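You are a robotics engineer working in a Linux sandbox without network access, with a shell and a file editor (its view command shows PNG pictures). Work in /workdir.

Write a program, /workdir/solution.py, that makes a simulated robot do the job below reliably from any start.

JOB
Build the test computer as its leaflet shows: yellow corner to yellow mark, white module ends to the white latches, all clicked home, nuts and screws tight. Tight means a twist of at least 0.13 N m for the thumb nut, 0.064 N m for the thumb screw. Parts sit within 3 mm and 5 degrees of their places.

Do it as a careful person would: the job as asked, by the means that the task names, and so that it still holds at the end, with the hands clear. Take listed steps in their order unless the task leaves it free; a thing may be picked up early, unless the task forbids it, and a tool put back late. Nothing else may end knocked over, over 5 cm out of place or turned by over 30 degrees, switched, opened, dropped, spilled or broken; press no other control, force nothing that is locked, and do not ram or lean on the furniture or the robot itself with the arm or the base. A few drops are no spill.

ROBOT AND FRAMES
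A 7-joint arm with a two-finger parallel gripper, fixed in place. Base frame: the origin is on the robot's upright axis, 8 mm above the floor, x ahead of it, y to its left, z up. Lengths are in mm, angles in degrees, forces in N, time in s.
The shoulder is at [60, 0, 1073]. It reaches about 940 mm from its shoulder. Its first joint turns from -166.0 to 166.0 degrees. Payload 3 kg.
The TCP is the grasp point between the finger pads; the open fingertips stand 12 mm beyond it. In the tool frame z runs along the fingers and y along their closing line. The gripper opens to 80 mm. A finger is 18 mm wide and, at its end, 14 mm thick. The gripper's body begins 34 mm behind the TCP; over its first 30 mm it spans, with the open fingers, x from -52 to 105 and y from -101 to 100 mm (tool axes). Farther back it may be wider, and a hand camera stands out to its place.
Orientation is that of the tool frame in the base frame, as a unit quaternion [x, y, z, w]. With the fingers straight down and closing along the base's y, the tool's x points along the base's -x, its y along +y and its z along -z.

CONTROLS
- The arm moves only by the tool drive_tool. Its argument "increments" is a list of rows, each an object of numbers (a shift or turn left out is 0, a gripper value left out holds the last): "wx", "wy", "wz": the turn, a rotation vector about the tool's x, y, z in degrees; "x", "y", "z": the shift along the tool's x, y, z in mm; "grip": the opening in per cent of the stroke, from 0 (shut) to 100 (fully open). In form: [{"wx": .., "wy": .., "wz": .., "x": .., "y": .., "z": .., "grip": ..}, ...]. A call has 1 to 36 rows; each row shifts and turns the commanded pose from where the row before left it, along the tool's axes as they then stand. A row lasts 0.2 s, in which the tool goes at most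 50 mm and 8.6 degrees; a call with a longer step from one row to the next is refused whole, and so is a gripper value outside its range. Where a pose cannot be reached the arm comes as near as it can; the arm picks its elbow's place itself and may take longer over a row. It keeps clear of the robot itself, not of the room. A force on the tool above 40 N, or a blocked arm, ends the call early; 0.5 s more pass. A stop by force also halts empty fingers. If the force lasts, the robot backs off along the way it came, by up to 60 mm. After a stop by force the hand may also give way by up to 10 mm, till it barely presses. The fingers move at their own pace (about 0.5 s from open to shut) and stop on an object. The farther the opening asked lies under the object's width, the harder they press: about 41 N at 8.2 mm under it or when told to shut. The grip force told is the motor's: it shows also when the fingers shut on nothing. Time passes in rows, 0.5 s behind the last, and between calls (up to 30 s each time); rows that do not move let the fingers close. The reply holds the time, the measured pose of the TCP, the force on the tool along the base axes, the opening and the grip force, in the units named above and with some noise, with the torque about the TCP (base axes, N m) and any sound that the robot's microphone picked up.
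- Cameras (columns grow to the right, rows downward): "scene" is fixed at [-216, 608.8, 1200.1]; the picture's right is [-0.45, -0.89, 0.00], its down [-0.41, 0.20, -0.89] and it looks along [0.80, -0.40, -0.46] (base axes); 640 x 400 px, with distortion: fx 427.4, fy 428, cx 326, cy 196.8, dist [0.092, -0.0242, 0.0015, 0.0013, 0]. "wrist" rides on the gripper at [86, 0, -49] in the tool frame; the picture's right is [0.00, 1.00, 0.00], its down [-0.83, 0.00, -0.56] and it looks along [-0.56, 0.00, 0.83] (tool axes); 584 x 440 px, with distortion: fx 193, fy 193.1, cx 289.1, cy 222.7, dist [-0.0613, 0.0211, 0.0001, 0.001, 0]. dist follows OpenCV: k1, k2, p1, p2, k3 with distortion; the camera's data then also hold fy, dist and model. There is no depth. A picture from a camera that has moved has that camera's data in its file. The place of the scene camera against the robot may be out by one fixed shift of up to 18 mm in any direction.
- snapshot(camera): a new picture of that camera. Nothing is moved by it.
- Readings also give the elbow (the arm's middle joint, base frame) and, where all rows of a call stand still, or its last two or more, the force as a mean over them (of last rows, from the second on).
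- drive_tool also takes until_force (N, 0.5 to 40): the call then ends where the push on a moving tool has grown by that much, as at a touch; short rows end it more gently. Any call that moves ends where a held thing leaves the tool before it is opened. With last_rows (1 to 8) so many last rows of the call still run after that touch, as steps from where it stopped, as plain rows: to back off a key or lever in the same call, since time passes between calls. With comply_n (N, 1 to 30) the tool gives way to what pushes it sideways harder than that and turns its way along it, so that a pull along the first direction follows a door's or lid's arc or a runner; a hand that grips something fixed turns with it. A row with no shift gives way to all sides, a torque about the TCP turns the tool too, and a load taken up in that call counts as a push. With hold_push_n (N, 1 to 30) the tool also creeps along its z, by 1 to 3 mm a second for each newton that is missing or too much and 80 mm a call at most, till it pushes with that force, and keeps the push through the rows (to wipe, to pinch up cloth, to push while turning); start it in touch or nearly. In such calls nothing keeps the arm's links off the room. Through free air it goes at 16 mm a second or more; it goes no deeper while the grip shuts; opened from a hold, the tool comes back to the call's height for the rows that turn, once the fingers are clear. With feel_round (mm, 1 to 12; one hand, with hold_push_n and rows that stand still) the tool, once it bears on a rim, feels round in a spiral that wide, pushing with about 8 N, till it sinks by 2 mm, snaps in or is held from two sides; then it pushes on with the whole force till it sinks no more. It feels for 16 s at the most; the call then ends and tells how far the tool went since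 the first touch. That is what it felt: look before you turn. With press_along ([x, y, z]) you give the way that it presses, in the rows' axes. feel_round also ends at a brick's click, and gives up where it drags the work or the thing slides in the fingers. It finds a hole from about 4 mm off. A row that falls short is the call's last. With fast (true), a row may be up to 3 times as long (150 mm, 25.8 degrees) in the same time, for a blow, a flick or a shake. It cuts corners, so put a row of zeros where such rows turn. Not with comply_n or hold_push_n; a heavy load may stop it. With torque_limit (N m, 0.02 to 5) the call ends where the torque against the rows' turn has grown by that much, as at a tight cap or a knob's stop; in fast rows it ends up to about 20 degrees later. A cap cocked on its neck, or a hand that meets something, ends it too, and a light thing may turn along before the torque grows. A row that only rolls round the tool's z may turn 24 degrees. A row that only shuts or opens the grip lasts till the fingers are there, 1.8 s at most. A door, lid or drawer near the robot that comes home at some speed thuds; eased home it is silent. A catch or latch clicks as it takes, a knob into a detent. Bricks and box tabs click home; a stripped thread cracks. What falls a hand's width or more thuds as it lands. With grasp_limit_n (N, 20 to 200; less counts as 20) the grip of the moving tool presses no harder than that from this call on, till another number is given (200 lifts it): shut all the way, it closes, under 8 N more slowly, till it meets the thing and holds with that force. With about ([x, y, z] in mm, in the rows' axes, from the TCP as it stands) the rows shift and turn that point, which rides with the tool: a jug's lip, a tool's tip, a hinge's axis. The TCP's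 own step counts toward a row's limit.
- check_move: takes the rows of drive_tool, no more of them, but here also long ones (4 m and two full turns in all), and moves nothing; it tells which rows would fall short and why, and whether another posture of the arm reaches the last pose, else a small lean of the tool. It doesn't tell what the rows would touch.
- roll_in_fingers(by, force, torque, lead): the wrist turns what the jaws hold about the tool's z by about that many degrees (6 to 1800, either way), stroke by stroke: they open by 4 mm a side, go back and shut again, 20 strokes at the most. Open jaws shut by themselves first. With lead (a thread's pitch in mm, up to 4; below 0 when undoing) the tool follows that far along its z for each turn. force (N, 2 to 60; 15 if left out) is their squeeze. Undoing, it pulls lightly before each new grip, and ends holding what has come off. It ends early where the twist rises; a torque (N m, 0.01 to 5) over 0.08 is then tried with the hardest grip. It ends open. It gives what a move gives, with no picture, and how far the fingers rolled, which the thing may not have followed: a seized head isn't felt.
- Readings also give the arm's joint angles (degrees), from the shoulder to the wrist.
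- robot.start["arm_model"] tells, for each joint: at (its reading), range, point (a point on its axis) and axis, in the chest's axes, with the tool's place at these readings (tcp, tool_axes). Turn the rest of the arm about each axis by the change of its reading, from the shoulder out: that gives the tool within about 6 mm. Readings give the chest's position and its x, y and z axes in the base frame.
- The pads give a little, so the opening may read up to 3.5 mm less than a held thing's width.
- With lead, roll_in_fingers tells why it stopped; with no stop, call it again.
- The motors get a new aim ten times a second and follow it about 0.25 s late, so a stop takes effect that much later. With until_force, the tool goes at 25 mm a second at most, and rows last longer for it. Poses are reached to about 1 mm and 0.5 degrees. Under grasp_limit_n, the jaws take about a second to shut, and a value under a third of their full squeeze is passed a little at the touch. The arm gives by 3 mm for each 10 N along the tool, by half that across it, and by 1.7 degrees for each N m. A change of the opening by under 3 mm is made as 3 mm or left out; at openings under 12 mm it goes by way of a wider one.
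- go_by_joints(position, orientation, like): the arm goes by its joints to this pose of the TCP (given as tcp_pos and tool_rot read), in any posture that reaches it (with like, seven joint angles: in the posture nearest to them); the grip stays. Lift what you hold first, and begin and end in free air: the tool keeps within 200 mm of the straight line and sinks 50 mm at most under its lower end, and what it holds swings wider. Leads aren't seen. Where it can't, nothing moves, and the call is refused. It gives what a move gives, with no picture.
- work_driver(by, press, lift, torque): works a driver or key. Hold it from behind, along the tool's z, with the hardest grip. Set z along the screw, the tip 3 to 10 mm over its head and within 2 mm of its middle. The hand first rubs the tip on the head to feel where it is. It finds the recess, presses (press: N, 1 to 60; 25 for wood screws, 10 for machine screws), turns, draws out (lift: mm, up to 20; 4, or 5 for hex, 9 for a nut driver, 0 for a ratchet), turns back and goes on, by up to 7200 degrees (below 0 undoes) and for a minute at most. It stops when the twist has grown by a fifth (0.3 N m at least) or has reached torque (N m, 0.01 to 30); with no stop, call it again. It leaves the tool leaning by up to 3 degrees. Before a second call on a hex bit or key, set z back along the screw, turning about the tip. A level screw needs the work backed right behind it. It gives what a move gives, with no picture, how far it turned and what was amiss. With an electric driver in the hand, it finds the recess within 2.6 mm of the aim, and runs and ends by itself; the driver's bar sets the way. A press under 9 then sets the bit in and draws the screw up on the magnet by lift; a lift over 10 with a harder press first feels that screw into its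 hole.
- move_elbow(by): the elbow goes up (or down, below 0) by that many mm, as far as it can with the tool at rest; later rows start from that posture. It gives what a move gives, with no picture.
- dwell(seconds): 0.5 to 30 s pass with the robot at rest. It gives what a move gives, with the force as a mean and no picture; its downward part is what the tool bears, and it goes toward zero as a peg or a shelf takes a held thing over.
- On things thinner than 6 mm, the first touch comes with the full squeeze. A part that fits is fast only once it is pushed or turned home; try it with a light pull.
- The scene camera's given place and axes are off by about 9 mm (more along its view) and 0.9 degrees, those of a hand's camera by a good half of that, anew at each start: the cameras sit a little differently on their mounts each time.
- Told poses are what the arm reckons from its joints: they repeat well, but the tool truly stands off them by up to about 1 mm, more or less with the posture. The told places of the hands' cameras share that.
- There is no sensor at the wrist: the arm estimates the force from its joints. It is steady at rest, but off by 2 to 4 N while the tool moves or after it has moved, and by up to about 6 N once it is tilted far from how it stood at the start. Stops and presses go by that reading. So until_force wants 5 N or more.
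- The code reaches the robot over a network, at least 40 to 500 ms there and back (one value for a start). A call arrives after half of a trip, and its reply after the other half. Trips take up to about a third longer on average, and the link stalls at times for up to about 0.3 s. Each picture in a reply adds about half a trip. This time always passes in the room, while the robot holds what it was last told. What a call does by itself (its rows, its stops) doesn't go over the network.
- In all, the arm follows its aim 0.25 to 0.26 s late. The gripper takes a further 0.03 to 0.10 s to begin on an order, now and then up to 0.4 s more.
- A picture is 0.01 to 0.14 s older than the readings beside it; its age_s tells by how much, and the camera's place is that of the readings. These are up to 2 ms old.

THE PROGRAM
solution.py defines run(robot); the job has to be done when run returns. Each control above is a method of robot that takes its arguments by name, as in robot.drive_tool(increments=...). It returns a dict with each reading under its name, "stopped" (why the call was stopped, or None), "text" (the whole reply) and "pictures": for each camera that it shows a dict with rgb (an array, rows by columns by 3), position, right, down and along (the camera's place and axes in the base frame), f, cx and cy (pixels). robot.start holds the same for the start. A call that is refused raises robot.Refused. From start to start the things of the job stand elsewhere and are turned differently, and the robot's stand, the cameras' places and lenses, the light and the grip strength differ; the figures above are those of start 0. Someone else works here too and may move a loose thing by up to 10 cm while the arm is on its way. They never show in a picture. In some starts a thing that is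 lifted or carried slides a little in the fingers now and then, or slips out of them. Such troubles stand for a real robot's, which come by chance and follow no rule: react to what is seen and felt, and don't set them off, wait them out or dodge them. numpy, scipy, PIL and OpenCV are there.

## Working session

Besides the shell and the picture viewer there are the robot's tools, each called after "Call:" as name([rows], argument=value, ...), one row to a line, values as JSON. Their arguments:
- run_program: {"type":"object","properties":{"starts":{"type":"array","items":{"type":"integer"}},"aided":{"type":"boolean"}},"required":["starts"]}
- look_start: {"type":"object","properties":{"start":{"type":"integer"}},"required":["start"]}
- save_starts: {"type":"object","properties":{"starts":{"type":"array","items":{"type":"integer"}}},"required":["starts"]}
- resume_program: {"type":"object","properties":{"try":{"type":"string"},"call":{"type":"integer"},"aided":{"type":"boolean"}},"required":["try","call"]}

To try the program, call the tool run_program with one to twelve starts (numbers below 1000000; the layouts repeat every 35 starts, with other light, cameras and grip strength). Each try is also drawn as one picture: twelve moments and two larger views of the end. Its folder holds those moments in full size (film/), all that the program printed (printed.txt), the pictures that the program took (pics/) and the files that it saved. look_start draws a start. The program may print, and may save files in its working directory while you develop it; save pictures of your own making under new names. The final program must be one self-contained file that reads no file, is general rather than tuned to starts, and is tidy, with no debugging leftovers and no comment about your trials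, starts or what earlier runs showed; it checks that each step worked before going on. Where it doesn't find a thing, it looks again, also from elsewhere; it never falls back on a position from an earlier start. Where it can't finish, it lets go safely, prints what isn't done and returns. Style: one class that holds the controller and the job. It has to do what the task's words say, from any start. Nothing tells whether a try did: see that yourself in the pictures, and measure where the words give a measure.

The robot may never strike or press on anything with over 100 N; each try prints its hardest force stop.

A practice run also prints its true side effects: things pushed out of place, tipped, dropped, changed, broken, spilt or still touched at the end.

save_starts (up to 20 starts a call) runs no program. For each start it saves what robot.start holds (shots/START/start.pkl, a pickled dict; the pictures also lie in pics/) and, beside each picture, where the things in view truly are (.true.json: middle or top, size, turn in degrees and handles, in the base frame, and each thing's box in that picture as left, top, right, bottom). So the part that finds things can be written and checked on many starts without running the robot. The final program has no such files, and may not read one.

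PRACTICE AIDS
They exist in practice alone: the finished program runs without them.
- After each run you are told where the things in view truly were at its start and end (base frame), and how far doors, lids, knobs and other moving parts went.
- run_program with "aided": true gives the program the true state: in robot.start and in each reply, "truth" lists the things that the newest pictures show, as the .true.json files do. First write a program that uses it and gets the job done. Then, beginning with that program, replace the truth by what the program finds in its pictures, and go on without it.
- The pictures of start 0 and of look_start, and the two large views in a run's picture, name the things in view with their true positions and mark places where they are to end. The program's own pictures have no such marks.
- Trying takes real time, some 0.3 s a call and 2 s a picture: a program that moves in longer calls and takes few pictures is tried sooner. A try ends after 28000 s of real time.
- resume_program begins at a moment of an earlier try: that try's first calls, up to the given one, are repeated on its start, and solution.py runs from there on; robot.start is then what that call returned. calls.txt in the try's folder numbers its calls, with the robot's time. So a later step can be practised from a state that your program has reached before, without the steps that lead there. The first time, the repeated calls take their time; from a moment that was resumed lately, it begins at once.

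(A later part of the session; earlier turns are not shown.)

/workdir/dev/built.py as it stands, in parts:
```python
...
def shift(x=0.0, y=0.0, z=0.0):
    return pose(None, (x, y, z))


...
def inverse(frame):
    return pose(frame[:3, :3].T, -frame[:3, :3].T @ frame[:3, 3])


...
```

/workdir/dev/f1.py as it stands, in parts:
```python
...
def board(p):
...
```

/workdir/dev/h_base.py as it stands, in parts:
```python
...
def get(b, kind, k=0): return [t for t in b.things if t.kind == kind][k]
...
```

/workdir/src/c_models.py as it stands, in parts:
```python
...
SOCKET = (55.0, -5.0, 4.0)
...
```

```bash
cd /workdir; cat src/e_arm.py; cat src/f_think.py | cut -c1-200 | head -130
```

```text
class Builder:
    """The controller of the arm and its camera, and the job that they do."""

    def __init__(self, robot):
        self.robot = robot
        model = robot.start["arm_model"]
        self.shoulder = np.add(robot.start["chest position"], model["point"][0])
        self.limits = np.array(model["range"])
        self.clicked = False
        self.note(robot.start)
        self.lose_aim()
        self.mount = inverse(self.tool) @ make_view(robot.start["pictures"]["wrist"]).told
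        self.mount_error = np.eye(4)
        self.gains = None
        self.covers = {}
        self.scene = None
        self.views = []
        self.board = None
        self.bench = self.tool[2, 3] - 300
        self.edge = None
        self.things = []
        self.held = None
        self.unloaded = np.zeros(3)
        self.setbacks = []
        self.misses = []
        self.todo = [list(step) for step in STEPS]

    # ------------------------------------------------------------ moving

    def note(self, reply):
        self.reading = reply
        self.tool = pose(Rotation.from_quat(reply["tool_rot"]).as_matrix(), reply["tcp_pos"])
        self.opening = reply["opening"]
        for sound in re.findall("snap|click|pop", str(reply.get("heard"))):
            self.clicked = sound != "pop"
        return reply

    def lose_aim(self):
        self.aim, self.aim_doubt = self.tool, np.diag(spread(1.0, 0.5) ** 2)

    def rows_for(self, poses, opening=None):
        """The rows that lead through the poses, and the commanded pose at their end; the jaws open late."""
        aim, rows = self.aim, []
        for goal in poses:
            step = step_of(inverse(aim) @ goal)
            step = np.round(np.r_[step[:3], np.degrees(step[3:])], 1)
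            aim = aim @ nudge(np.r_[step[:3], np.radians(step[3:])])
            rows.append(dict(zip(("x", "y", "z", "wx", "wy", "wz"), step.tolist())))
            if opening is not None and (opening < self.opening or len(rows) >= len(poses) // 2):
                rows[-1]["grip"] = float(np.clip(opening / 0.8, 0, 100))
        return rows, aim

    def drive(self, poses, opening=None, **options):
        """Sends one row for each pose and keeps track of the commanded pose."""
        for first in range(0, len(poses), 36):
            rows, aim = self.rows_for(poses[first:first + 36], opening)
            carried = adjoint(inverse(aim) @ self.aim)
            self.note(self.robot.drive_tool(increments=rows, **options))
            self.aim, self.aim_doubt = aim, carried @ self.aim_doubt @ carried.T
            if self.reading["stopped"]:
                self.lose_aim()
                raise RuntimeError(self.reading["stopped"])
            if self.held and self.opening < 0.4 * self.held.width:
                raise RuntimeError(f"the {self.held.kind} slipped")

    def glide(self, *goals, stride=45, opening=None, rest=1, **options):
        """Moves in straight lines through free air; the pose reached tells more about the commanded one."""
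        self.drive(subdivide([self.aim, *goals], stride) + [goals[-1]] * rest, opening, **options)
        distance, angle = apart(self.aim, self.tool)
        if distance > 12 or angle > 3:
            self.lose_aim()
            raise RuntimeError("the arm fell short")
        doubt = self.aim_doubt + np.diag(spread(0.05, 0.01) ** 2)
        gain = doubt @ np.linalg.inv(doubt + np.diag(spread(0.32, 0.2) ** 2))
        self.aim = self.aim @ nudge(gain @ step_of(inverse(self.aim) @ self.tool))
        self.aim_doubt = doubt - gain @ doubt
        if apart(self.aim, self.tool)[0] > 1.2:
            self.lose_aim()

    def settle(self, goal, **options):
        """Moves to a pose nearby, as exactly as the arm can."""
        for _ in range(3):
            self.glide(goal, **options)
            distance, angle = apart(goal, self.tool)
            if distance < 0.8 and angle < 0.5:
                return

    def approach(self, goal):
        """Goes the last stretch to a pose among things, ever more slowly, and stops at a touch."""
        distance = apart(self.aim, goal)[0]
        near = between(goal, self.aim, min(1.0, 9 / max(distance, 1.0)))
        self.glide(near, *subdivide([near, goal], 2), stride=6, until_force=10)
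        if apart(goal, self.tool)[0] > 0.8:
            self.settle(goal, until_force=10)

    def posture(self, tool, bearable=60):
        """A comfortable posture for a tool pose, or None."""
        found = postures(tool, self.shoulder, self.limits)
        strain = (np.abs(found.swivel) + 6 * np.maximum(12 - found.slack, 0)
                  + np.maximum(np.abs(found.joints[:, 3:5]) - (155, 75), 0) @ (6, 1.5))
        if len(strain) == 0 or strain.min() > bearable:
            return None
        best = np.argmin(strain)
        upright = turn(unit(found.wrist[best] - self.shoulder), -np.clip(found.swivel[best], -15, 15))
        return Record(joints=found.joints[best], wrist=found.wrist[best], bulge=found.bulge[best], strain=strain[best],
                      elbow=self.shoulder + carry(upright, found.elbow[best] - self.shoulder))

    def room(self, shape, frame, limit, ignore=()):
        """How far a shape is from the things on the bench, up to a limit."""
        for thing in self.things:
            if thing.frame is not None and thing is not self.held and not any(thing is each for each in ignore):
                limit = gap(shape, frame, thing.shape, thing.frame, limit)
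        return limit

    def lowest(self, tool, opening):
        return carry(tool, outline(hand_shape(opening)))[:, 2].min()

    def off_bench(self, points):
        """How far the nearest of some points is from the bench, above it or in front of its edge."""
        distances = points[:, 2] - self.bench
        if self.edge is not None:
            distances = np.maximum(distances, (self.edge[:3, 3] - points) @ self.edge[:3, 1])
        return distances.min()

    def clearance(self, tool, opening, limit=20.0, ignore=()):
        """How far the hand is from the bench and what is on it, up to a limit."""
        hand = hand_shape(opening)
        return self.room(hand, tool, min(limit, self.off_bench(carry(tool, outline(hand)))), ignore)

    def reachable(self, tool, daring=0.0):
        """Whether the arm can take a tool pose with its wrist and elbow clear of the room."""
        found = self.posture(tool, 60 + 2 * daring)
        if found is None:
            return False
        joints = np.array([found.wrist, found.elbow, (found.wrist + found.elbow) / 2, found.wrist + found.bulge])
        return min(self.off_bench(joints[:3]) - 90, self.off_bench(joints) - 60) > -daring and all(
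            self.room(SHAPES["joint"], shift(*joint), 1.0) > -daring for joint in joints)

    def cruising(self, tool, lift=0.0):
        """A pose, raised till the hand and what it holds are above all that stands on the bench."""
        low = self.lowest(tool, self.opening)
        if self.held:
            low = min(low, carry(tool @ self.held.grip, outline(self.held.shape))[:, 2].min())
        return shift(z=max(0, self.bench + CRUISE + lift - low)) @ tool

    def route(self, goal, backs, cuts, lift, bulge):
        """A way to a pose: back along the tool, up, round the shoulder with a bulge, down and in, with corners cut."""
        start, end = self.aim @ shift(z=-backs[0]), goal @ shift(z=-backs[1])
        first = to_polar(self.shoulder, start, self.reading["joint angles"])
        last = to_polar(self.shoulder, end, self.posture(goal).joints)
        shares = np.linspace(cuts[0], 1 - cuts[1], 41)[:, None]
        values = first + shares * (last - first) + np.minimum(1, 3 * np.sin(np.pi * shares)) * bulge
        cruise = [self.cruising(from_polar(self.shoulder, each), lift) for each in values]
        path, kept = subdivide([self.aim, start, *cruise, end, goal], 7, 1.3), [self.aim]
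        for tool, following in zip(path, path[1:]):
            if max(np.divide(apart(kept[-1], following), (44, 7.7))) > 1:
                kept.append(tool)
        return kept[1:] + [goal]

    def ways(self, goal):
        """Ways to a pose, ever more roundabout."""
        distance, angle = apart(self.aim, goal)
        if distance < 110 and angle < 40:
            yield subdivide([self.aim, goal], 25)
        chance = np.random.default_rng(len(self.setbacks))
        for scale in np.minimum(1, np.sqrt(np.arange(90) / 20)):
            backs, cuts = np.maximum(chance.uniform((-60, -0.2), (120, 0.2), (2, 2)).T, 0) * scale
            yield self.route(goal, backs, cuts, chance.uniform(0, 100) * scale, chance.normal(size=6) * (10, 70, 0, 18, 18, 20) * scale)

    def free(self, tool, opening, limit=18.0):
        room = self.clearance(tool, opening, limit)
        return self.room(self.held.shape, tool @ self.held.grip, room) if self.held else room

    def raise_elbow(self):
        """Turning the tool lets the elbow sag; this puts it back up."""
        found = self.posture(self.aim)
        if found is None or found.elbow[2] - self.reading["elbow"][2] > 15:
            with contextlib.suppress(self.robot.Refused):
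                self.note(self.robot.move_elbow(by=300))

    def follow(self, path, opening):
        """Follows a path as far as the arm can, leg by leg; tells whether it got to the end."""
        while path:
            short = self.robot.check_move(increments=self.rows_for(path[:34])[0]).get("would fall short")
            count = int(re.search(r"\d+", short).group()) - 3 if short else 34
            if short: say("SHORT", len(path), short[:150])  # DEVX
            if count < 3:
                return False
            leg, path = path[:count], path[count:]
            self.glide(*leg, opening=None if path and (opening or 0) > self.opening else opening, rest=2)
            self.raise_elbow()
        return True

    def find_way(self, goal, opening, tries=100):
        """Tries one free way to a pose after another, with less and less room to spare."""
        for count, path in enumerate(self.ways(goal)):
            narrow = self.opening if opening is None else min(opening, self.opening)
            ends = min(self.free(self.aim, narrow), self.free(goal, narrow))
            needed = min(ends - 0.3, ends * (0.6 - count / 200))
            if (all(self.reachable(tool, 8 + count / 6) for tool in path[:-1])
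                    and all(self.free(tool, narrow) > needed for tool in subdivide([self.aim, *path], 23))):
                if count > 3: say("WAY", count)  # DEVX
                arrived, tries = self.follow(path, opening), tries - 1
                if arrived or not tries:
                    return arrived
        return False

    def travel(self, goal, opening=None):
        """Goes to a pose anywhere over the bench, if need be by way of a fresh posture."""
        if self.posture(goal) is None or not (
                self.find_way(goal, opening, 6) or (self.go_home() and self.find_way(goal, opening, 20))):
            raise RuntimeError("a pose is out of reach")
        if apart(goal, self.tool)[0] > 1.5:
            self.glide(goal)

    def home(self):
        """A pose high over the bench."""
        bearing = np.clip(heading(self.aim[:3, 3] - self.shoulder), -20, 70)
        return from_polar(self.shoulder, (bearing, 480, self.shoulder[2], 0, 0, -45))

    def swing_up(self):
        """Raises the whole arm about the shoulder, which works even with the wrist at its stops; tells if it could."""
        arm, pivot = unit(self.aim[:3, 3] - self.shoulder), shift(*self.shoulder)
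        path = [pivot @ turn(unit(np.cross(arm, Z)), angle) @ inverse(pivot) @ self.aim
                for angle in np.linspace(0, max(0, 6 - np.degrees(np.arcsin(arm[2]))), 24)]
        needed = min(self.free(self.aim, self.opening) - 0.5, 8)
        return all(self.free(tool, self.opening) > needed for tool in path) and self.follow(path, None)

    def go_home(self):
        """Rises clear of everything and takes a comfortable posture at home; tells whether it could."""
        say("GO HOME")  # DEVX
        home = self.home()
        if not (self.find_way(home, None, 5) or self.swing_up() or self.find_way(home, None)):
            return False
        with contextlib.suppress(self.robot.Refused):
            self.note(self.robot.go_by_joints(position=home[:3, 3].tolist(), like=self.posture(home).joints.tolist(),
                                              orientation=Rotation.from_matrix(home[:3, :3]).as_quat().tolist()))
            self.lose_aim()
        return True
    # ------------------------------------------------------------ planning

    def setbacks_at(self, tool):
        return sum(np.all(np.less(apart(tool, each), (12, 20))) for each in self.setbacks)

    def strain(self, thing, frame, grip, opening):
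        """How awkward it is to have a thing in a grip at a pose; infinite if it cannot be done."""
        tool, hand = frame @ grip.tool, hand_shape(opening)
        scrape, setbacks = max(0.0, 0.3 - self.off_bench(carry(tool, outline(hand)))), self.setbacks_at(tool)
        if scrape > 2 or setbacks > 2:
            return np.inf
        mates = [each for each in self.things if each is thing or (
            grip.use == FIT and thing.kind == "memory module" and (
                each.kind == thing.kind or (each.fitted and each.kind in ("heat sink", "cooler fan"))))]
        room = 10.0
        if len(mates) > 1 and self.room(hand, tool, 1.0, [thing] + [each for each in mates if each.fitted]) < -2.5:
            return np.inf
        for back in (0, 15, HOVER):
            room = self.room(hand, tool @ shift(z=-back), room, mates)
            if room < 0.4:
                return np.inf
        before = tool @ shift(z=-HOVER)
        if not all(map(self.reachable, (tool, before, self.cruising(before), self.cruising(shift(z=60) @ tool)))):
            return np.inf
        return (grip.cost + self.posture(tool).strain + 40 * (1 + tool[2, 2]) + 150 / max(room, 0.8) + 40 * scrape
                + 60 * setbacks)

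    def best_move(self, thing, grips, goals):
        """The easiest way to one of the goals in one of the grips; both come with what they cost elsewhere."""
        best = Record(cost=np.inf)
        pairs = sorted(itertools.product(grips, goals), key=lambda pair: pair[0][0] + pair[1][0])
        for (first, grip), (last, goal) in pairs:
            if first + last + 30 >= best.cost:
                break
            cost = first + last + self.strain(thing, goal, grip, grip.width + SLACK)
            if cost < best.cost:
                best = Record(cost=cost, thing=thing, grip=grip, goal=goal, left=2)
        return best

    def picks(self, thing, frame, count, uses=(FIT, MOVE)):
        """The plainest few grips in which a thing can be taken from a pose, with their costs."""
        priced = ((self.strain(thing, frame, grip, grip.opening), grip) for grip in GRIPS[thing.kind] if grip.use in uses)
        return list(itertools.islice((each for each in priced if each[0] < np.inf), count))

    def open_places(self, thing, count):
        """Places on the bench with room all round, well within reach and not far from a thing."""
        flat = np.array([(x, y, 0) for x in range(-450, 481, 15) for y in range(30, 400, 15)])
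        grid = carry(self.edge, flat)
        room = np.min([distance_to(other.shape, carry(inverse(other.frame), grid + 5 * Z))
                       for other in self.things if other is not thing and other.frame is not None], axis=0)
        size = thing.shape.size.max()
        worth = (np.minimum(room, 60 + size / 3) + np.minimum(flat[:, 1], 45 + size / 3) + np.minimum(flat[:, 1], INLAND) / 3
                 - np.abs(norm((grid - self.shoulder)[:, :2]) - 540) / 6 - norm(grid - thing.frame[:3, 3]) / 12)
        for _ in range(count):
            place = grid[np.argmax(worth)]
            worth[norm(grid - place) < 70] = -np.inf
            yield place

    def stopovers(self, thing):
        """Poses in which a thing can be laid down on its way; at the bench's edge the hand has more room."""
        rests, frames = [rest for rest in RESTS[thing.kind] if rest[2, 2] > -0.9], []
        if on_its_head(thing):
            rests = resting(thing.kind, turn(Y, 115))
        elif ENTRIES[thing.kind].half:
            frames = [self.edge @ shift(x) @ frame for frame in overhanging(thing.kind) for x in range(-510, 481, 30)]
        elif thing.kind in ("thumb nut", "boot stick"):
            inland, rest = (45, turn(Z, 90) @ rests[1]) if thing.kind in THREADS else (32, rests[0])
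            frames = [self.edge @ shift(x, inland) @ turn(Z, yaw) @ rest for x in range(-420, 421, 60) for yaw in range(-60, 61, 20)]
        for place, rest, yaw in itertools.product(self.open_places(thing, 8 // len(rests)), rests, range(0, 360, 20)):
            frame = shift(*place) @ turn(Z, yaw) @ rest
            if carry(inverse(self.edge) @ frame, outline(thing.shape))[:, 1].min() > 15:
                frames.append(frame)
        return [frame for frame in frames if self.room(thing.shape, frame, 15.0, [thing]) > 10]

    def blocked(self, thing, seat):
        """Whether another loose part lies in the way to a seat."""
        return any(gap(thing.shape, seat @ shift(z=height), other.shape, other.frame, 2.0) < 1
                   for other in self.things for height in (0, 10, 25)
                   if other.kind in GRIPS and not other.fitted and other is not thing and other.frame is not None)

    def plan(self, thing, seats):
        """The next move of a thing: to one of its seats, else to a stopover that leads there; or None.

        The move tells how many more are left. The bench's edge is shunned, as what slips there may fall to the floor.
        """
        if thing.kind in THREADS and (thing.askew or on_its_head(thing)):
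            thing.frame = max((thing.frame @ turn(Z, yaw) for yaw in range(0, 360, 20)),
                              key=lambda frame: sum(1 / cost for cost, _ in self.picks(thing, frame, 3)))
        picks = self.picks(thing, thing.frame, 20, [FIT]) + self.picks(thing, thing.frame, 24, [MOVE])
        if not picks:
            return None
        rise = shift(z=ENTRIES[thing.kind].stop)
        goals, grips = [(0.0, seat @ rise) for seat in seats], [grip for grip in GRIPS[thing.kind] if grip.use == FIT]
        move = self.best_move(thing, [pick for pick in picks if pick[1].use == FIT], goals)
        if move.cost < np.inf:
            move.left, move.goal = 0, move.goal @ inverse(rise)
            return move
        for left in (1, 2):
            onward = [(self.best_move(thing, [(0.0, grip)], goals).cost, grip) for grip in grips]
            goals = [(self.best_move(thing, onward, [(0.0, settled(thing.kind, frame, self.bench))]).cost
                      + 0.12 * (apart(thing.frame, frame)[0] + apart(frame, seats[0])[0])
                      + max(0, INLAND - (inverse(self.edge) @ frame)[1, 3]), frame) for frame in self.stopovers(thing)]
            move = self.best_move(thing, picks, goals)
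            if move.cost < np.inf:
                move.left = left
                return move
            grips = [grip for grip in GRIPS[thing.kind][:60] if grip.use != RESCUE]
        return None

    def plan_rescue(self, thing):
        """A move that gets a fallen thing onto the open bench, set down aslant if need be; or None."""
        places = [shift(*place) @ turn(Z, yaw) for place in self.open_places(thing, 4) for yaw in range(0, 360, 20)]
        ledge = [self.edge @ shift(x, 22 + thing.shape.size.max() / 2) @ turn(Z, yaw)
                 for x in range(-480, 481, 40) for yaw in (70, 90, 110)]
        pairs = itertools.product(self.picks(thing, thing.frame, 100, (FIT, MOVE, RESCUE)), tipped(thing.kind))
        for (first, grip), (last, rest) in sorted(pairs, key=lambda pair: pair[0][0] + pair[1][0]):
            rest = turn(Z, -heading((rest @ grip.tool)[:, 2])) @ rest
            hand = carry(rest @ grip.tool, outline(hand_shape(grip.width + SLACK)))
            sunk = hand[hand[:, 2] < -1]
            if np.all(sunk[:, 0] < -40):
                frames = [each @ rest for each in (ledge if len(sunk) else places)]
                move = self.best_move(thing, [(first, grip)],
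                                      [(last, each) for each in frames if self.room(thing.shape, each, 25.0, [thing]) > 20])
                if move.cost < np.inf:
                    return move
        return None

    def stroke(self, thing, tool, opening, push, cost, pressing):
        """A stroke of the fingertips that moves a thing; a cost of 1000 or more tells how far it is from possible."""
        hand, room = hand_shape(opening), 10.0
```

```bash
cd /workdir; sed -n 130,220p src/f_think.py; cat dev/t80.py; cat dev/o1.txt | tail -16; ps aux | grep t80 | wc -l
```

```text
        hand, room = hand_shape(opening), 10.0
        tools = [shift(*push * share) @ tool @ shift(z=-rise)
                 for share, rise in ((0, 0), (1, 0), (0.5, 0), (0, 18), (1, 18), (0, HOVER), (1, HOVER))]
        for count, each in enumerate(tools + [shift(z=rise) @ each for each in tools[-2:] for rise in (20, 50)]):
            if not self.posture(each) or self.lowest(each, opening) < self.bench + 1.5:
                return Record(cost=2300 - 20 * count)
            room = self.room(hand, each, room, [thing])
            if room < 1.5 or (count in (0, 3) and gap(hand, each, thing.shape, thing.frame, 2.0) < 1):
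                return Record(cost=1300 - 20 * count - 8 * min(room, 1.5))
        cost += self.posture(tool).strain + 300 / room + 200 * self.setbacks_at(tool)
        return Record(cost=cost if all(map(self.reachable, tools[:2])) else 1050, thing=thing, tool=tool,
                      opening=opening, push=push, pressing=pressing, grip=None)

    def best_push(self, thing, way, length):
        """Seeks the roomiest way to push a thing with a fingertip, else to draw it along under both; or None."""
        side, points = np.cross(Z, way), carry(thing.frame, outline(thing.shape))
        middle = np.r_[points.mean(0)[:2], max(points[:, 2].min(), self.bench)]
        ahead, beside = (points - middle) @ way, (points - middle) @ side

        def placed(yaw, lean, tilt, spans, place):
            tool = turn(Z, heading(way) + yaw) @ DOWNWARD @ turn(Y, lean) @ turn(X, tilt)
            tip = carry(tool, list(itertools.product((-9, 9), spans, (6, TIP))))
            tool[:3, 3] = place - np.r_[tip.mean(0)[:2], tip[:, 2].min()]
            return tool, max((tip - tip.mean(0)) @ way)

        def push(yaw, lean, tilt, aside, opening, height):
            spans = np.copysign(opening / 2 + np.array([0, 14.5]), tilt)
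            tool, front = placed(yaw, lean, tilt, spans, middle + side * aside + Z * height)
            met = ahead[(np.abs(beside - aside) < 14) & (points[:, 2] > middle[2] + height - 2)]
            cost = abs(lean) + abs(abs(tilt) - 8) + 30 * abs(np.sin(np.radians(2 * yaw))) + 8 * abs(aside) + 4 * height
            return (self.stroke(thing, shift(*way * (met.min() - front - 5)) @ tool, opening, way * length, cost, False)
                    if len(met) else Record(cost=3000))

        def draw(yaw, lean, tilt, aside, forward, height):
            above = middle + side * aside + way * forward + 200 * Z
            depth = cast(thing.shape, carry(inverse(thing.frame), above), -thing.frame[2:3, :3])[0][0]
            cost = 2 * (abs(lean) + abs(tilt) + abs(forward - ahead.max() / 3)) + 8 * abs(aside) + 15 * height
            return (self.stroke(thing, placed(yaw, lean, tilt, (-14.5, 14.5), above + Z * (height - depth))[0],
                                0.0, way * length, cost, True) if depth < 200 else Record(cost=3000))

        aside = 3 + 0.25 * np.ptp(beside)
        bounds = (-45, 315), (-50, 50), (-45, 45), (-aside, aside)
        manners = (push, (3, 80), (2, 2 + 0.55 * np.ptp(points[:, 2]))), (draw, (ahead.min() / 2, ahead.max()), (1, 9))
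        for seed, (manner, *more) in itertools.product(range(2), manners[:1 if thing.kind in THREADS else 2]):
            best = manner(*optimize.differential_evolution(lambda values: manner(*values).cost, (*bounds, *more),
                                                           maxiter=40, popsize=12, polish=False, seed=seed).x)
            if best.cost < 700:
                return best
        return None

    def plan_shove(self, thing):
        """A push that brings a thing toward a place where it can be gripped well, or None."""
        needed = min(self.room(thing.shape, thing.frame, 4.0, [thing]), 1.0) - 2
        enough = len(self.picks(thing, thing.frame, 100, [RESCUE])) + 4
        inland = min(35, carry(inverse(self.edge) @ thing.frame, thing.shape.middle)[1])

        @functools.cache
        def passable(x, y):
            frame = shift(x, y) @ thing.frame
            return (carry(inverse(self.edge) @ frame, thing.shape.middle)[1] > inland
                    and self.room(thing.shape, frame, 4.0, [thing]) > needed)

        @functools.cache
        def handy(x, y):
            frame = shift(x, y) @ thing.frame
            level = settled(thing.kind, frame, self.bench)
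            if apart(frame, level)[1] < 50 and self.room(thing.shape, level, 4.0, [thing]) > 0:
                frame = level
            return len(self.picks(thing, frame, 4)) == 4 or len(self.picks(thing, frame, enough, [RESCUE])) == enough

        ways = {yaw: turn(Z, yaw)[:3, :3] @ self.board[:3, 0] for yaw in range(0, 360, 15)}
        costs = {yaw: 20 * way @ unit(thing.frame[:3, 3] - self.shoulder)
                 - 3 * self.room(thing.shape, shift(*46 * way) @ thing.frame, 35.0, [thing]) for yaw, way in ways.items()}
        legs = itertools.product(ways, range(40, 241, 40), [(0, 0), *itertools.product((40, 80), (-45, 45, -90, 90))])
        for yaw, first, (second, bend) in sorted(legs, key=lambda leg: costs[leg[0]] + leg[1] + 3 * leg[2][0]):
            track = [(ways[yaw] * min(gone, first) + ways[(yaw + bend) % 360] * max(gone - first, 0))[:2]
                     for gone in range(8, first + second + 1, 8)]
            grain = 20 if second else 1
            if yaw in costs and all(passable(*each.round()) for each in track) and handy(*(track[-1] / grain).round() * grain):
                push = self.best_push(thing, ways[yaw], 46)
                if push:
                    return push
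                del costs[yaw]
        return None
"""offline plan of the whole job for each layout, from the first checkpoint of its latest run"""
from d import *
from multiprocessing import Pool
import time
RUN={int(r.split('start')[1])%35:r.split('/')[-1] for r in sorted(glob.glob('/workdir/runs/04[0145]_start*'))}
def job2(k):
    b=builder(RUN[k],0); out=str(k); t00=time.time(); b.opening=80; b.misses=[]; b.held.fitted=True; b.held.frame=b.board@shift(*SOCKET); b.held=None
    for step in [list(s) for s in STEPS[1:]]:
        for n in range(14):
            places=dict(reversed(step)); T=[t for t in b.things if t.kind in places and not t.fitted and t.frame is not None]
            if not T: break
            T=sorted(T,key=lambda t:(getattr(t,'wait',0),b.burden(t,T,step)))
            m=next(filter(None,(b.plan(t,b.seats(t.kind,places[t.kind])) or b.plan_rescue(t) or b.plan_shove(t) for t in T)),None)
            if not m: out+=' FAIL:'+','.join(t.kind for t in T); break
            if m.grip is None:
                s=m; out+=' SHOVE(%s c%d)'%(s.thing.kind.split()[-1],s.cost); s.thing.frame=shift(*s.push*(1-4/norm(s.push)))@s.thing.frame; continue
            t=m.thing; t.frame=m.goal; t.wait=-1 if m.left==1 else max(getattr(t,'wait',0),0)+1
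            if m.left==0: t.fitted=True; step.remove((t.kind,places[t.kind]))
            if m.cost>(250 if m.left==0 else 560) or m.left==2: out+=' %s%s%d'%(t.kind.split()[-1 if 'thumb' in t.kind else 0][:3],('=','>','>>')[m.left],m.cost)
        else: out+=' LOOP'
        for t in T: t.frame=b.board@shift(*places[t.kind]); t.fitted=True
    print(out,flush=True)
if __name__=='__main__': Pool(2).map(job2,[int(a) for a in sys.argv[1:]] or sorted(RUN),1)
5 sou>652
7 net>829 net=363
8
10
9 net>624 net=254
11
13 sou>584
15
14 gra>576 SHOVE(screw c186)
16 net=262
17 gra>599
18 sou>573
19 net>564 net=257
20
21 net>572 net=264
22
4
```

```bash
cd /workdir; cat src/f_sight.py
```

```text
    # ------------------------------------------------------------ seeing

    def prepare(self, picture, on_hand=True):
        """A picture as a view, with the camera's true place and the parts that the hand hides."""
        view = make_view(picture)
        if on_hand:
            view.eye, view.tool = view.told @ self.mount_error, view.told @ inverse(self.mount)
            view.gains = view.gains if self.gains is None else self.gains
            key = round(self.opening), *np.round(self.mount_error[:3, 3], 1)
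            if key not in self.covers:
                ahead = [solid for solid in hand_shape(self.opening).solids if solid.high[0] < 60]
                self.covers[key] = cover_of(view, make_shape(ahead), view.tool)
            view.cover = self.covers[key]
        elif self.scene:
            view.eye, view.gains = self.scene.eye, self.scene.gains
            view.cover = cover_of(view, hand_shape(self.opening), self.tool)
        return view

    def snap(self, camera="wrist"):
        return self.prepare(self.robot.snapshot(camera=camera)["pictures"][camera], camera == "wrist")

    def viewpoint(self, target, way, distance, leans=(0, -20, -38, 20), rolls=range(-195, 110, 15), ideal=22):
        """The nearest tool pose whose camera sees the target from the given side, well clear of the fingers."""
        bearing = heading(target - self.shoulder)
        now = to_polar(self.shoulder, self.aim, self.reading["joint angles"])[5]
        homeward = unit(self.shoulder + 250 * Z - target)
        options = []
        for lean, roll, (share, farther) in itertools.product(
                leans, rolls, ((0, 1), (0, 1.2), (0, 1.45), (0.3, 1.2), (0.5, 1.6), (0.7, 2.2))):
            toward = unit((1 - share) * unit(np.asarray(way, float)) + share * homeward)
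            tool = from_polar(self.shoulder, (bearing, 0, 0, 0, lean, roll))
            tool[:3, 3] = target + toward * distance * farther - tool[:3, :3] @ self.mount[:3, 3]
            right, down, along = -toward @ (tool @ self.mount)[:3, :3]
            above, aside = np.degrees(np.arctan2([-down, abs(right)], along))
            if -12 < above < 37 and aside < 35 and self.lowest(tool, 80) > self.bench + 85:
                cost = abs(roll - now) + 2 * abs(above - ideal) + 1.5 * aside + 500 * share + 300 * farther
                options.append((cost, len(options), tool))
        least, best = np.inf, None
        for cost, _, tool in sorted(options):
            found = cost < least and self.posture(tool)
            cost += 5 * max(found.strain - 15, 0) + 2 * np.clip(18 - found.joints[5], 0, 25) if found else np.inf
            if cost < least and all(map(self.reachable, (tool, shift(*-12 * homeward) @ tool))) and self.free(tool, 80) > 15:
                least, best = cost, tool
        return best

    def look(self, target, way=Z, distance=150.0, **wishes):
        tool = self.viewpoint(np.asarray(target, float), way, distance, **wishes)
        if tool is None:
            return []
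        self.travel(tool, None if self.held else 80)
        return [self.snap()]

    def spot_board(self, views):
        """The likeliest pose of the board, which faces the robot, in these views."""
        guesses = []
        for view in views:
            for pixel in blobs(cv2.blur(likeness(colours(view, all_pixels(view, 1)), "teal"), (13, 13)) > 0.2, 300)[:3]:
                for drop in range(190, 440, 25):
                    place = on_level(view, pixel, self.shoulder[2] - drop)
                    if norm(place[:2] - self.shoulder[:2]) < 800:
                        guesses += [shift(*place) @ turn(Z, heading(place) - yaw) for yaw in range(15, 166, 10)]
        found = search_shape(views, SHAPES["board"], guesses, spread(15, (0, 0, 6)), rounds=14) if guesses else []
        return found[0] if found and found[0].share > 0.1 else None

    def set_board(self, frame):
        """Takes a pose for the board, and for what is known to stand round it."""
        self.board, self.bench, self.things = frame, frame[2, 3] + BENCH, []
        self.add("board", frame).fitted = True
        self.add("backdrop", frame @ BACKDROP)

    def white_balance(self, views):
        """Takes the bench round the board for grey."""
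        ring = [(x, y, BENCH) for x in range(-200, 201, 10) for y in range(-200, 220, 10) if y < -145 or y > 190]
        greys = []
        for view in views:
            points = carry(self.board, ring)
            points = points[in_sight(view, points, [screen(SHAPES["board"], self.board)], 3.0)]
            greys.append(sample(view.image, project(view, points))[:, :3])
        for view in views:
            view.gains = np.float32(0.55 / np.median(np.vstack(greys), axis=0))
        return views[0].gains

    def find_board(self):
        """Finds the board, and on it the true place of the hand's camera."""
        height = self.tool[2, 3]
        views = [self.prepare(self.robot.start["pictures"][name], name == "wrist") for name in ("scene", "wrist")]
        for bearing in (None, 30, -20, 75, -65):
            if bearing is not None:
                self.travel(from_polar(self.shoulder, (bearing, 430, height, 0, 0, 0)))
                views = [self.snap()]
            found = self.spot_board(views)
            self.bench, self.things = height - 300, []
            if found is None:
                continue
            place = found.frame[:3, 3] - self.shoulder
            views = views[-1:]
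            for inward, roll in ((110, 0), (0, -35)):
                self.travel(from_polar(self.shoulder, (heading(place), norm(place[:2]) - inward,
                                                       min(height, found.frame[2, 3] + 240), 0, 0, roll)))
                views.append(self.snap())
            self.set_board(found.frame)
            self.gains = self.white_balance(views)
            found = self.spot_board(views)
            if found is not None and found.share > 0.35 and self.calibrate(views[1:], found.frame):
                return
        raise RuntimeError("the board was not found")

    def calibrate(self, views, frame):
        """Looks at the board from all round; tells whether the pictures agree."""
        shape = SHAPES["board"]
        self.set_board(fit_shape(views[-1:], shape, frame, spread(20, (0.01, 0.01, 5)), reaches=(10, 7, 5, 3, 2))[0])
        score = 0.0
        for roll, way in ((-80, (0.1, -0.1, 1)), (-110, (-0.5, -0.3, 1)), (-180, (0, -0.25, 1)), (-170, (0, 0.35, 1)),
                          (0, (0, -0.55, 1)), (10, (0, 0.1, 1)), (85, (0.1, -0.3, 1))):
            views += self.look(self.board[:3, 3], self.board[:3, :3] @ way, 215, rolls=(roll,), ideal=12)
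            frame, self.mount_error, score = fit_mount(views, shape, self.board, self.mount_error, (12, 8, 5, 3))
            self.set_board(frame)
        self.gains = self.white_balance(views)
        frame, self.mount_error, score = fit_mount(views, shape, self.board, self.mount_error, (3, 2, 1.5))
        self.set_board(frame)
        self.views = views
        return score > 0.15

    def calibrate_scene(self):
        """Finds the true place of the scene camera from the board in its first picture."""
        view = make_view(self.robot.start["pictures"]["scene"])
        self.white_balance([view])
        frame = search_shape([view], SHAPES["board"], [self.board], spread(12, 0.1), rounds=14)[0].frame
        frame, score = fit_shape([view], SHAPES["board"], frame, spread(10, 0.9), reaches=(6, 4, 3, 2, 1.5))
        view.eye = self.board @ inverse(frame) @ view.eye
        self.scene = view if score > 0.15 else None
        say("scene", round(score, 2), fmt(inverse(self.board) @ frame))  # DEVX

    def follow_board(self, views):
        """Checks in fresh views that the board is where it was; if not, all that is fitted has gone with it."""
        frame, _ = fit_shape(views, SHAPES["board"], self.board, spread((4, 4, 0.01), (*LEVEL, 1.5)),
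                             reaches=(8, 5, 3, 2), screens=self.screens(self.things[0]))
        distance, angle = apart(frame, self.board)
        if distance > 0.8 or angle > 0.3:
            say("BOARD MOVED", fmt(inverse(self.board) @ frame))  # DEVX
            for thing in self.things:
                thing.frame = frame @ inverse(self.board) @ thing.frame if thing.fitted else thing.frame
            self.board = frame

    def survey(self, *more):
        """Pictures of the whole work area round the board, and of more places."""
        views = []
        for x, y in ((-100, -160), (-250, -120), (-400, -110), (-420, 60), (-330, 200), (-205, 60), (-120, 190),
                     (110, 190), (290, 170), (430, 120), (410, -70), (230, -110), *more):
            views += self.look(carry(self.board, (x, y, BENCH)), Z, 230, ideal=5, rolls=range(-30, 31, 15)) or self.look(
                carry(self.board, (x, y, BENCH)), Z, 230)
        return views

    def add(self, kind, frame=None):
        self.things.append(Record(kind=kind, shape=SHAPES[kind], frame=frame, merit=0.0, fitted=False, askew=False,
                                  doubted=False, tight=False, place=None, mishaps=0, wait=0, trail=[]))
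        return self.things[-1]

    def screens(self, *but):
        return [screen(thing.shape, thing.frame) for thing in self.things
                if thing.frame is not None and thing.kind not in ("other work", "pedestal")
                and not any(thing is each for each in (self.held, *but))]

    def masked(self, view, thing):
        """A view without the pixels at which other things look like this one."""
        paint, cover = TRAITS[thing.kind].paint, view.cover.copy()
        for other in self.screens(thing):
            solids = [solid for solid in other.shape.solids if PAINTS[solid.paint] in [paint] + LOOKALIKES.get(paint, [])]
            if solids:
                cover[cover_of(view, make_shape(solids, 100), inverse(other.back), 2.0) < 1e5] = 0
        return Record(**{**vars(view), "cover": cover})

    def credit(self, thing, frame, wedged):
        """How far to trust a pose: it needs room, and must be neither print on the board nor another of its kind."""
        kind, shape, middle = thing.kind, thing.shape, carry(frame, [thing.shape.middle])
        mates = [other for other in self.things if other is thing or {kind, other.kind} in NESTED]
        room = 0.0 if wedged else self.room(shape, frame, 1.0, mates)
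        room = min(room, 2 + carry(frame, outline(shape))[:, 2].min() - self.bench + 5 * (kind in CARD_SLOTS))
        x, y, z = carry(inverse(self.board), middle[0])
        if abs(x) < 150 and abs(y) < 120 and z < min(3.0, shape.size.min() / 2 - 3.5):
            return 0.0
        if any(distance_to(shape, carry(inverse(other.frame), middle))[0] < 1.5
               for other in self.things if other.kind == kind and other is not thing and other.frame is not None):
            return 0.0
        misses = sum(norm(middle[0] - place) < 15 for place in self.misses)
        return 0.7 ** misses * (ramp(room, -5, 6) if thing.askew else room > -min(3.0, 0.3 * shape.size.min()))

    def sightings(self, thing, views, near=None, within=170):
        """Poses that the views suggest for a thing, anywhere on the bench or near a place; the likeliest first."""
        kind, screens = thing.kind, self.screens(thing)

        def rated(found, askew, wedged=False):
            found.merit *= self.credit(thing, found.frame, wedged) * (0.85 if askew else 1)
            return found

        for frame in self.hunches(thing):
            if near is not None and norm(carry(frame, thing.shape.middle) - near) > within:
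                continue
            guesses = [(each, thing.askew) for each in [frame] + twins(kind, frame, thing.askew)]
            guesses += [(settled(kind, frame, self.bench), False)] if thing.askew else []
            yield max((rated(judge(views, kind, each, leeway(kind, askew) / 2, screens, (8, 5, 3, 2, 1.5)), askew, askew)
                       for each, askew in guesses), key=lambda each: each.merit)
        xs, ys = np.arange(-550, 520, 3.0), np.arange(-205, 320, 3.0)
        if near is not None:
            x, y, _ = np.clip(carry(inverse(self.board), near), (-550, -205, 0), (520, 320, 0))
            xs, ys = xs[np.abs(xs - x) < within], ys[np.abs(ys - y) < within]
        grid = carry(self.board, np.stack(np.meshgrid(xs, ys, BENCH), axis=-1)[:, :, 0])
        height = 1.3 * carry(TRAITS[kind].rests[0], thing.shape.middle)[2]
        searches = [(rated(find_resting(views, kind, place, self.bench, screens), False)
                     for place in spots(views, kind, grid, [height], screens))]
        if thing.askew:
            masked = [self.masked(view, thing) for view in views]
            searches.append(rated(find_tumbled(views, masked, kind, place, screens), True)
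                            for place in spots(masked, kind, grid, (6, 17, 28, 39, 52, 66), screens))
        for each in itertools.zip_longest(*searches):
            yield from filter(None, each)

    def seek(self, thing, views, near=None, tries=4, within=170):
        """The best of the first few sightings; more are weighed for a thing that may have tumbled."""
        best, more = Record(frame=None, merit=0.0), 4 * bool(thing.trail)
        sightings = itertools.islice(self.sightings(thing, views, near, within), tries + more if views else 0)
        for count, found in enumerate(sightings):
            best = max(best, found, key=lambda each: each.merit)
            if count >= more and best.merit > max(1.0 - 0.1 * (count - more), 0.75):
                break
        return best

    def hunches(self, thing):
        """Poses worth a try: where a thing has lately been or was bound for, and cards and their rack together."""
        frames = [frame for frame in [thing.frame] + thing.trail if frame is not None]
        for other in self.things:
            if other.frame is not None and other.kind == "card rack" and thing.kind in RACK_SLOTS:
                frames += [other.frame @ turn(Z, yaw) @ shift(*RACK_SLOTS[thing.kind]) for yaw in (0, 180)]
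            if other.frame is not None and other.kind in RACK_SLOTS and thing.kind == "card rack" and other.frame[2, 2] > 0.9:
                level = shift(*other.frame[:2, 3], self.bench) @ turn(Z, heading(other.frame[:, 1]) - 90)
                frames.append(level @ shift(x=-RACK_SLOTS[other.kind][0]))
        return frames

    def find_leaflet(self, views):
        """The pose of the leaflet that leans behind the board."""
        shape, screens = SHAPES["leaflet"], self.screens()[:1]
        points = carry(self.board @ BACKDROP, outline(shape))
        views = sorted(views, key=lambda view: -in_sight(view, points, screens, 3.0).sum())[:5] + [self.scene] * bool(self.scene)

        def best(guesses, doubt):
            return max((fit_shape(views, shape, guess, doubt, reaches=(14, 8, 4, 2), screens=screens)
                        for guess in guesses), key=lambda fit: fit[1])[0]

        frame = best((self.board @ shift(x, y + 250) @ turn(Z, yaw) @ shift(y=-250) @ BACKDROP
                      for x in (-100, -30, 40, 110) for y in (-45, -15, 15) for yaw in (-5, 5)), spread((40, 40, 0.5), (*LEVEL, 6)))
        return best((frame @ shift(x - (inverse(self.board) @ frame)[0, 3]) for x in range(-165, 166, 15)),
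                    spread((15, 10, 0.5), (*LEVEL, 2)))

    def take_stock(self, views):
        """Finds the parts, and what stands round them; what was found first helps with the rest."""
        edge = self.board @ FRONT_EDGE
        self.edge = fit_shape([view for view in views if (inverse(edge) @ view.eye)[1, 3] < 155], SHAPES["bench"], edge,
                              spread((0.01, 20, 0.01), (*LEVEL, 3)), anchor=edge, reaches=(10, 6, 3, 2))[0]
        self.things[1:] = []
        self.add("pedestal", shift(*self.shoulder))
        self.add("flanks", self.board @ BACKDROP)
        self.add("other work", self.board @ shift(z=BENCH))
        self.add("leaflet", self.find_leaflet(views))
        self.add("label feeder", fit_shape(views, SHAPES["label feeder"], self.board @ FEEDER,
                                           spread((5, 5, 0.1), (*LEVEL, 1)), reaches=(6, 3, 2))[0])
        wanted = [self.add(kind) for kind in STOCK]
        for tries, thing in itertools.product((6, 12), wanted):
            if thing.merit < 0.8:
                found = self.seek(thing, views, tries=tries)
                if found.merit > 0.4:
                    thing.frame, thing.merit = found.frame, found.merit
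        for thing in wanted:
            frame = thing.frame
            if thing.merit < (0.8 if thing.kind in GROUPS else 0.5) and thing.kind not in GRIPS and not self.examine(thing):
                if thing.kind in GROUPS:
                    raise LookupError(f"no sight of the {thing.kind}")
                thing.frame = frame
        self.unpack()

    def unpack(self):
        """Tells apart the things that were found together with their stands."""
        for group in [thing for thing in self.things if thing.kind in GROUPS]:
            self.things = [thing for thing in self.things if thing is not group]
            for kind, offset in GROUPS[group.kind]:
                self.add(kind, None if group.frame is None else group.frame @ shift(*offset))

    def close_views(self, place, size):
        """Pictures of a place from above and from two sides."""
        inward = unit(np.r_[(self.shoulder - place)[:2], 0])
        sideward = np.cross(Z, inward)
        views = []
        for way in (Z + 0.1 * inward, Z + 0.6 * sideward + 0.3 * inward, Z - 0.6 * sideward + 0.3 * inward):
            views += self.look(place, way, 120 + 0.25 * size, ideal=15)
        return views

    def leads(self, thing):
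        """Poses at which to look for a thing: where it was, round about there, then all over the bench."""
        last = thing.frame
        if last is not None:
            yield last
            place, thing.askew = carry(last, thing.shape.middle), thing.kind in GRIPS
            found = self.seek(thing, self.close_views(place, 300), place, tries=10)
            if found.merit > 0.3:
                yield found.frame
        for fresh in (False, True) if last is None else (True,):
            if fresh:
                self.views, thing.askew = self.survey((150, 20), (20, -60), (-100, 20)), thing.kind in GRIPS
            found = sorted(itertools.islice(self.sightings(thing, self.views), 24), key=lambda each: -each.merit)
            yield from (each.frame for each in found[:5] if each.merit > 0.15)

    def likelier(self, thing, found, views):
        """The pose found for a thing, or its resting pose on the bench if that fits about as well."""
        if thing.kind in GRIPS and (thing.askew or thing.kind in CARD_SLOTS):
            level = judge(views, thing.kind, settled(thing.kind, found.frame, self.bench),
                          spread((3, 3, 0.3), (*LEVEL, 6)), self.screens(thing))
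            say("level", round(level.merit, 2), np.round(apart(level.frame, found.frame), 1))  # DEVX
            if level.merit > (0.9 if thing.askew else 0.8) * found.merit:
                thing.askew = False
                return level.frame
        return found.frame

    def refit_neighbours(self, thing, views):
        """What a fallen thing lies against may have given way."""
        for other in self.things:
            if (other.kind in GRIPS and not other.fitted and other is not thing and other.frame is not None
                    and gap(thing.shape, thing.frame, other.shape, other.frame, 25.0) < 25):
                found = judge(views, other.kind, other.frame, spread(3, 6), self.screens(other), (8, 5, 3, 2, 1.5))
                other.frame = found.frame if found.merit > 0.75 else other.frame

    def examine(self, thing):
        """Takes close pictures of a thing and fits its pose; returns the pictures, or none if it is not found."""
        for frame in self.leads(thing):
            for _ in range(3):
                thing.frame, place = frame, carry(frame, thing.shape.middle)
                views = self.close_views(place, thing.shape.size.max())
                found = self.seek(thing, views, place, within=120)
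                say("close", thing.kind, round(found.merit, 2), found.frame is not None and fmt(inverse(self.board) @ found.frame))  # DEVX
                if found.merit < 0.4 or (found.merit < 0.6 and all(apart(found.frame, each)[0] > 6 for each in thing.trail)):
                    break
                frame = found.frame
                if norm(carry(frame, thing.shape.middle) - place) < 25:
                    fallen = len(thing.trail) > 1
                    thing.frame, thing.merit, thing.trail = self.likelier(thing, found, views), found.merit, []
                    if fallen:
                        self.refit_neighbours(thing, views)
                    return views
            thing.frame = None
        return []
```

```bash
cd /workdir; for i in $(seq 55); do pgrep -f t80.py >/dev/null || break; sleep 10; done; tail -16 dev/o1.txt
```

```text
                                                                                 ^^^^^^^^^^^^^
AttributeError: 'NoneType' object has no attribute 'fitted' and no __dict__ for setting new attributes
"""

The above exception was the direct cause of the following exception:

Traceback (most recent call last):
  File "/workdir/dev/t80.py", line 23, in <module>
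    if __name__=='__main__': Pool(2).map(job2,[int(a) for a in sys.argv[1:]] or sorted(RUN),1)
                             ~~~~~~~~~~~^^^^^^^^^^^^^^^^^^^^^^^^^^^^^^^^^^^^^^^^^^^^^^^^^^^^^^
AttributeError: 'NoneType' object has no attribute 'fitted' and no __dict__ for setting new attributes
```

```bash
cd /workdir; grep -E '^[0-9]+' dev/o1.txt | sort -n | tr '\n' ';'
```

```text
0 nut>>846;1;2 net>668 net=255;3;4 net>762 net=250;5 sou>652;7 net>829 net=363;8;9 net>624 net=254;10;11;13 sou>584;14 gra>576 SHOVE(screw c186);15;16 net=262;17 gra>599;18 sou>573;19 net>564 net=257;20;21 net>572 net=264;22;23 SHOVE(screw c256);24 gra>594;25 sou=251;26 LOOP sou>592;28;29;31 sou>714;32 net>786 net=267;33;34 SHOVE(screw c72) SHOVE(screw c46);
```

```bash
cd /workdir/dev; export OMP_NUM_THREADS=1 OPENBLAS_NUM_THREADS=1
python3 - <<'E'
s=open('t80.py').read()
s=s.replace("b.misses=[]; b.held.fitted=True; b.held.frame=b.board@shift(*SOCKET); b.held=None","b.misses=[]; cpu=next(t for t in b.things if t.kind=='processor'); cpu.fitted=True; cpu.frame=b.board@shift(*SOCKET); b.held=None; b.setbacks=[]")
s=s.replace("if m.cost>(250","if os.environ.get('V'): print(k,t.kind,m.left,round(m.cost),m.grip.use,np.round((inverse(b.board)@m.goal)[:3,3]),flush=True)\n            if m.cost>(250")
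s=s.replace("import time","import time,os")
open('t80.py','w').write(s)
E
V=1 timeout 560 python3 t80.py 26 0 6 12 27 30 2>&1 | sort -s -n -k1,1 | grep -E "^(26|0) |^[0-9]+( [a-zA-Z]{3}[>=]|$| LOOP| SHOVE| FAIL)"
```

```text
0 heat sink 1 118 move [240.   0. -22.]
0 heat sink 0 42 fit [55. -5.  8.]
0 thumb nut 1 269 move [ 240. -150.  -22.]
0 thumb nut 0 43 fit [ 55. -57.  15.]
0 thumb nut 2 846 move [376.  45. -13.]
0 thumb nut 1 243 move [ 360. -150.  -22.]
0 thumb nut 0 30 fit [55. 47. 15.]
0 cooler fan 0 72 fit [55. -5. 44.]
0 memory module 0 30 fit [-7. -5.  3.]
0 memory module 0 31 fit [117.  -5.   3.]
0 memory module 0 123 fit [-29.  -5.   3.]
0 memory module 0 124 fit [139.  -5.   3.]
0 graphics card 0 31 fit [-58.  45.   3.]
0 sound card 0 34 fit [-138.   45.    3.]
0 network card 1 404 move [-373. -162.  -18.]
0 network card 0 168 fit [-98.  45.   3.]
0 thumb screw 0 81 fit [-138.  135.   65.]
0 thumb screw 1 145 move [-212.  197.  -15.]
0 thumb screw 0 76 fit [-98. 135.  65.]
0 thumb screw 1 184 move [-213.  -17.  -15.]
0 thumb screw 0 81 fit [-58. 135.  65.]
0 boot stick 0 36 fit [  55. -100.    3.]
0 nut>>846
6 net=250
12 net>679 net=273
26 heat sink 1 139 move [405.  75. -22.]
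26 heat sink 0 43 fit [55. -5.  8.]
26 thumb nut 1 281 move [193. -60. -13.]
26 thumb nut 1 423 move [193. -60. -13.]
26 thumb nut 1 423 move [193. -60. -13.]
26 thumb nut 1 423 move [193. -60. -13.]
26 thumb nut 1 423 move [193. -60. -13.]
26 thumb nut 1 423 move [193. -60. -13.]
26 thumb nut 1 423 move [193. -60. -13.]
26 thumb nut 1 423 move [193. -60. -13.]
26 thumb nut 1 423 move [193. -60. -13.]
26 thumb nut 1 423 move [193. -60. -13.]
26 thumb nut 1 423 move [193. -60. -13.]
26 thumb nut 1 423 move [193. -60. -13.]
26 thumb nut 1 423 move [193. -60. -13.]
26 thumb nut 1 423 move [193. -60. -13.]
26 cooler fan 0 65 fit [55. -5. 44.]
26 memory module 0 31 fit [-7. -5.  3.]
26 memory module 0 30 fit [117.  -5.   3.]
26 memory module 0 31 fit [-29.  -5.   3.]
26 memory module 0 31 fit [139.  -5.   3.]
26 graphics card 0 34 fit [-58.  45.   3.]
26 network card 0 71 fit [-98.  45.   3.]
26 sound card 1 592 move [ 280. -157.  -17.]
26 sound card 0 127 fit [-138.   45.    3.]
26 thumb screw 0 77 fit [-138.  135.   65.]
26 thumb screw 1 152 move [-183.   15.  -15.]
26 thumb screw 0 76 fit [-98. 135.  65.]
26 thumb screw 1 254 move [-230.    8.  -15.]
26 thumb screw 0 102 fit [-58. 135.  65.]
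26 boot stick 0 36 fit [  55. -100.    3.]
26 LOOP sou>592
27 net>735
30 net>1053 net=347
```

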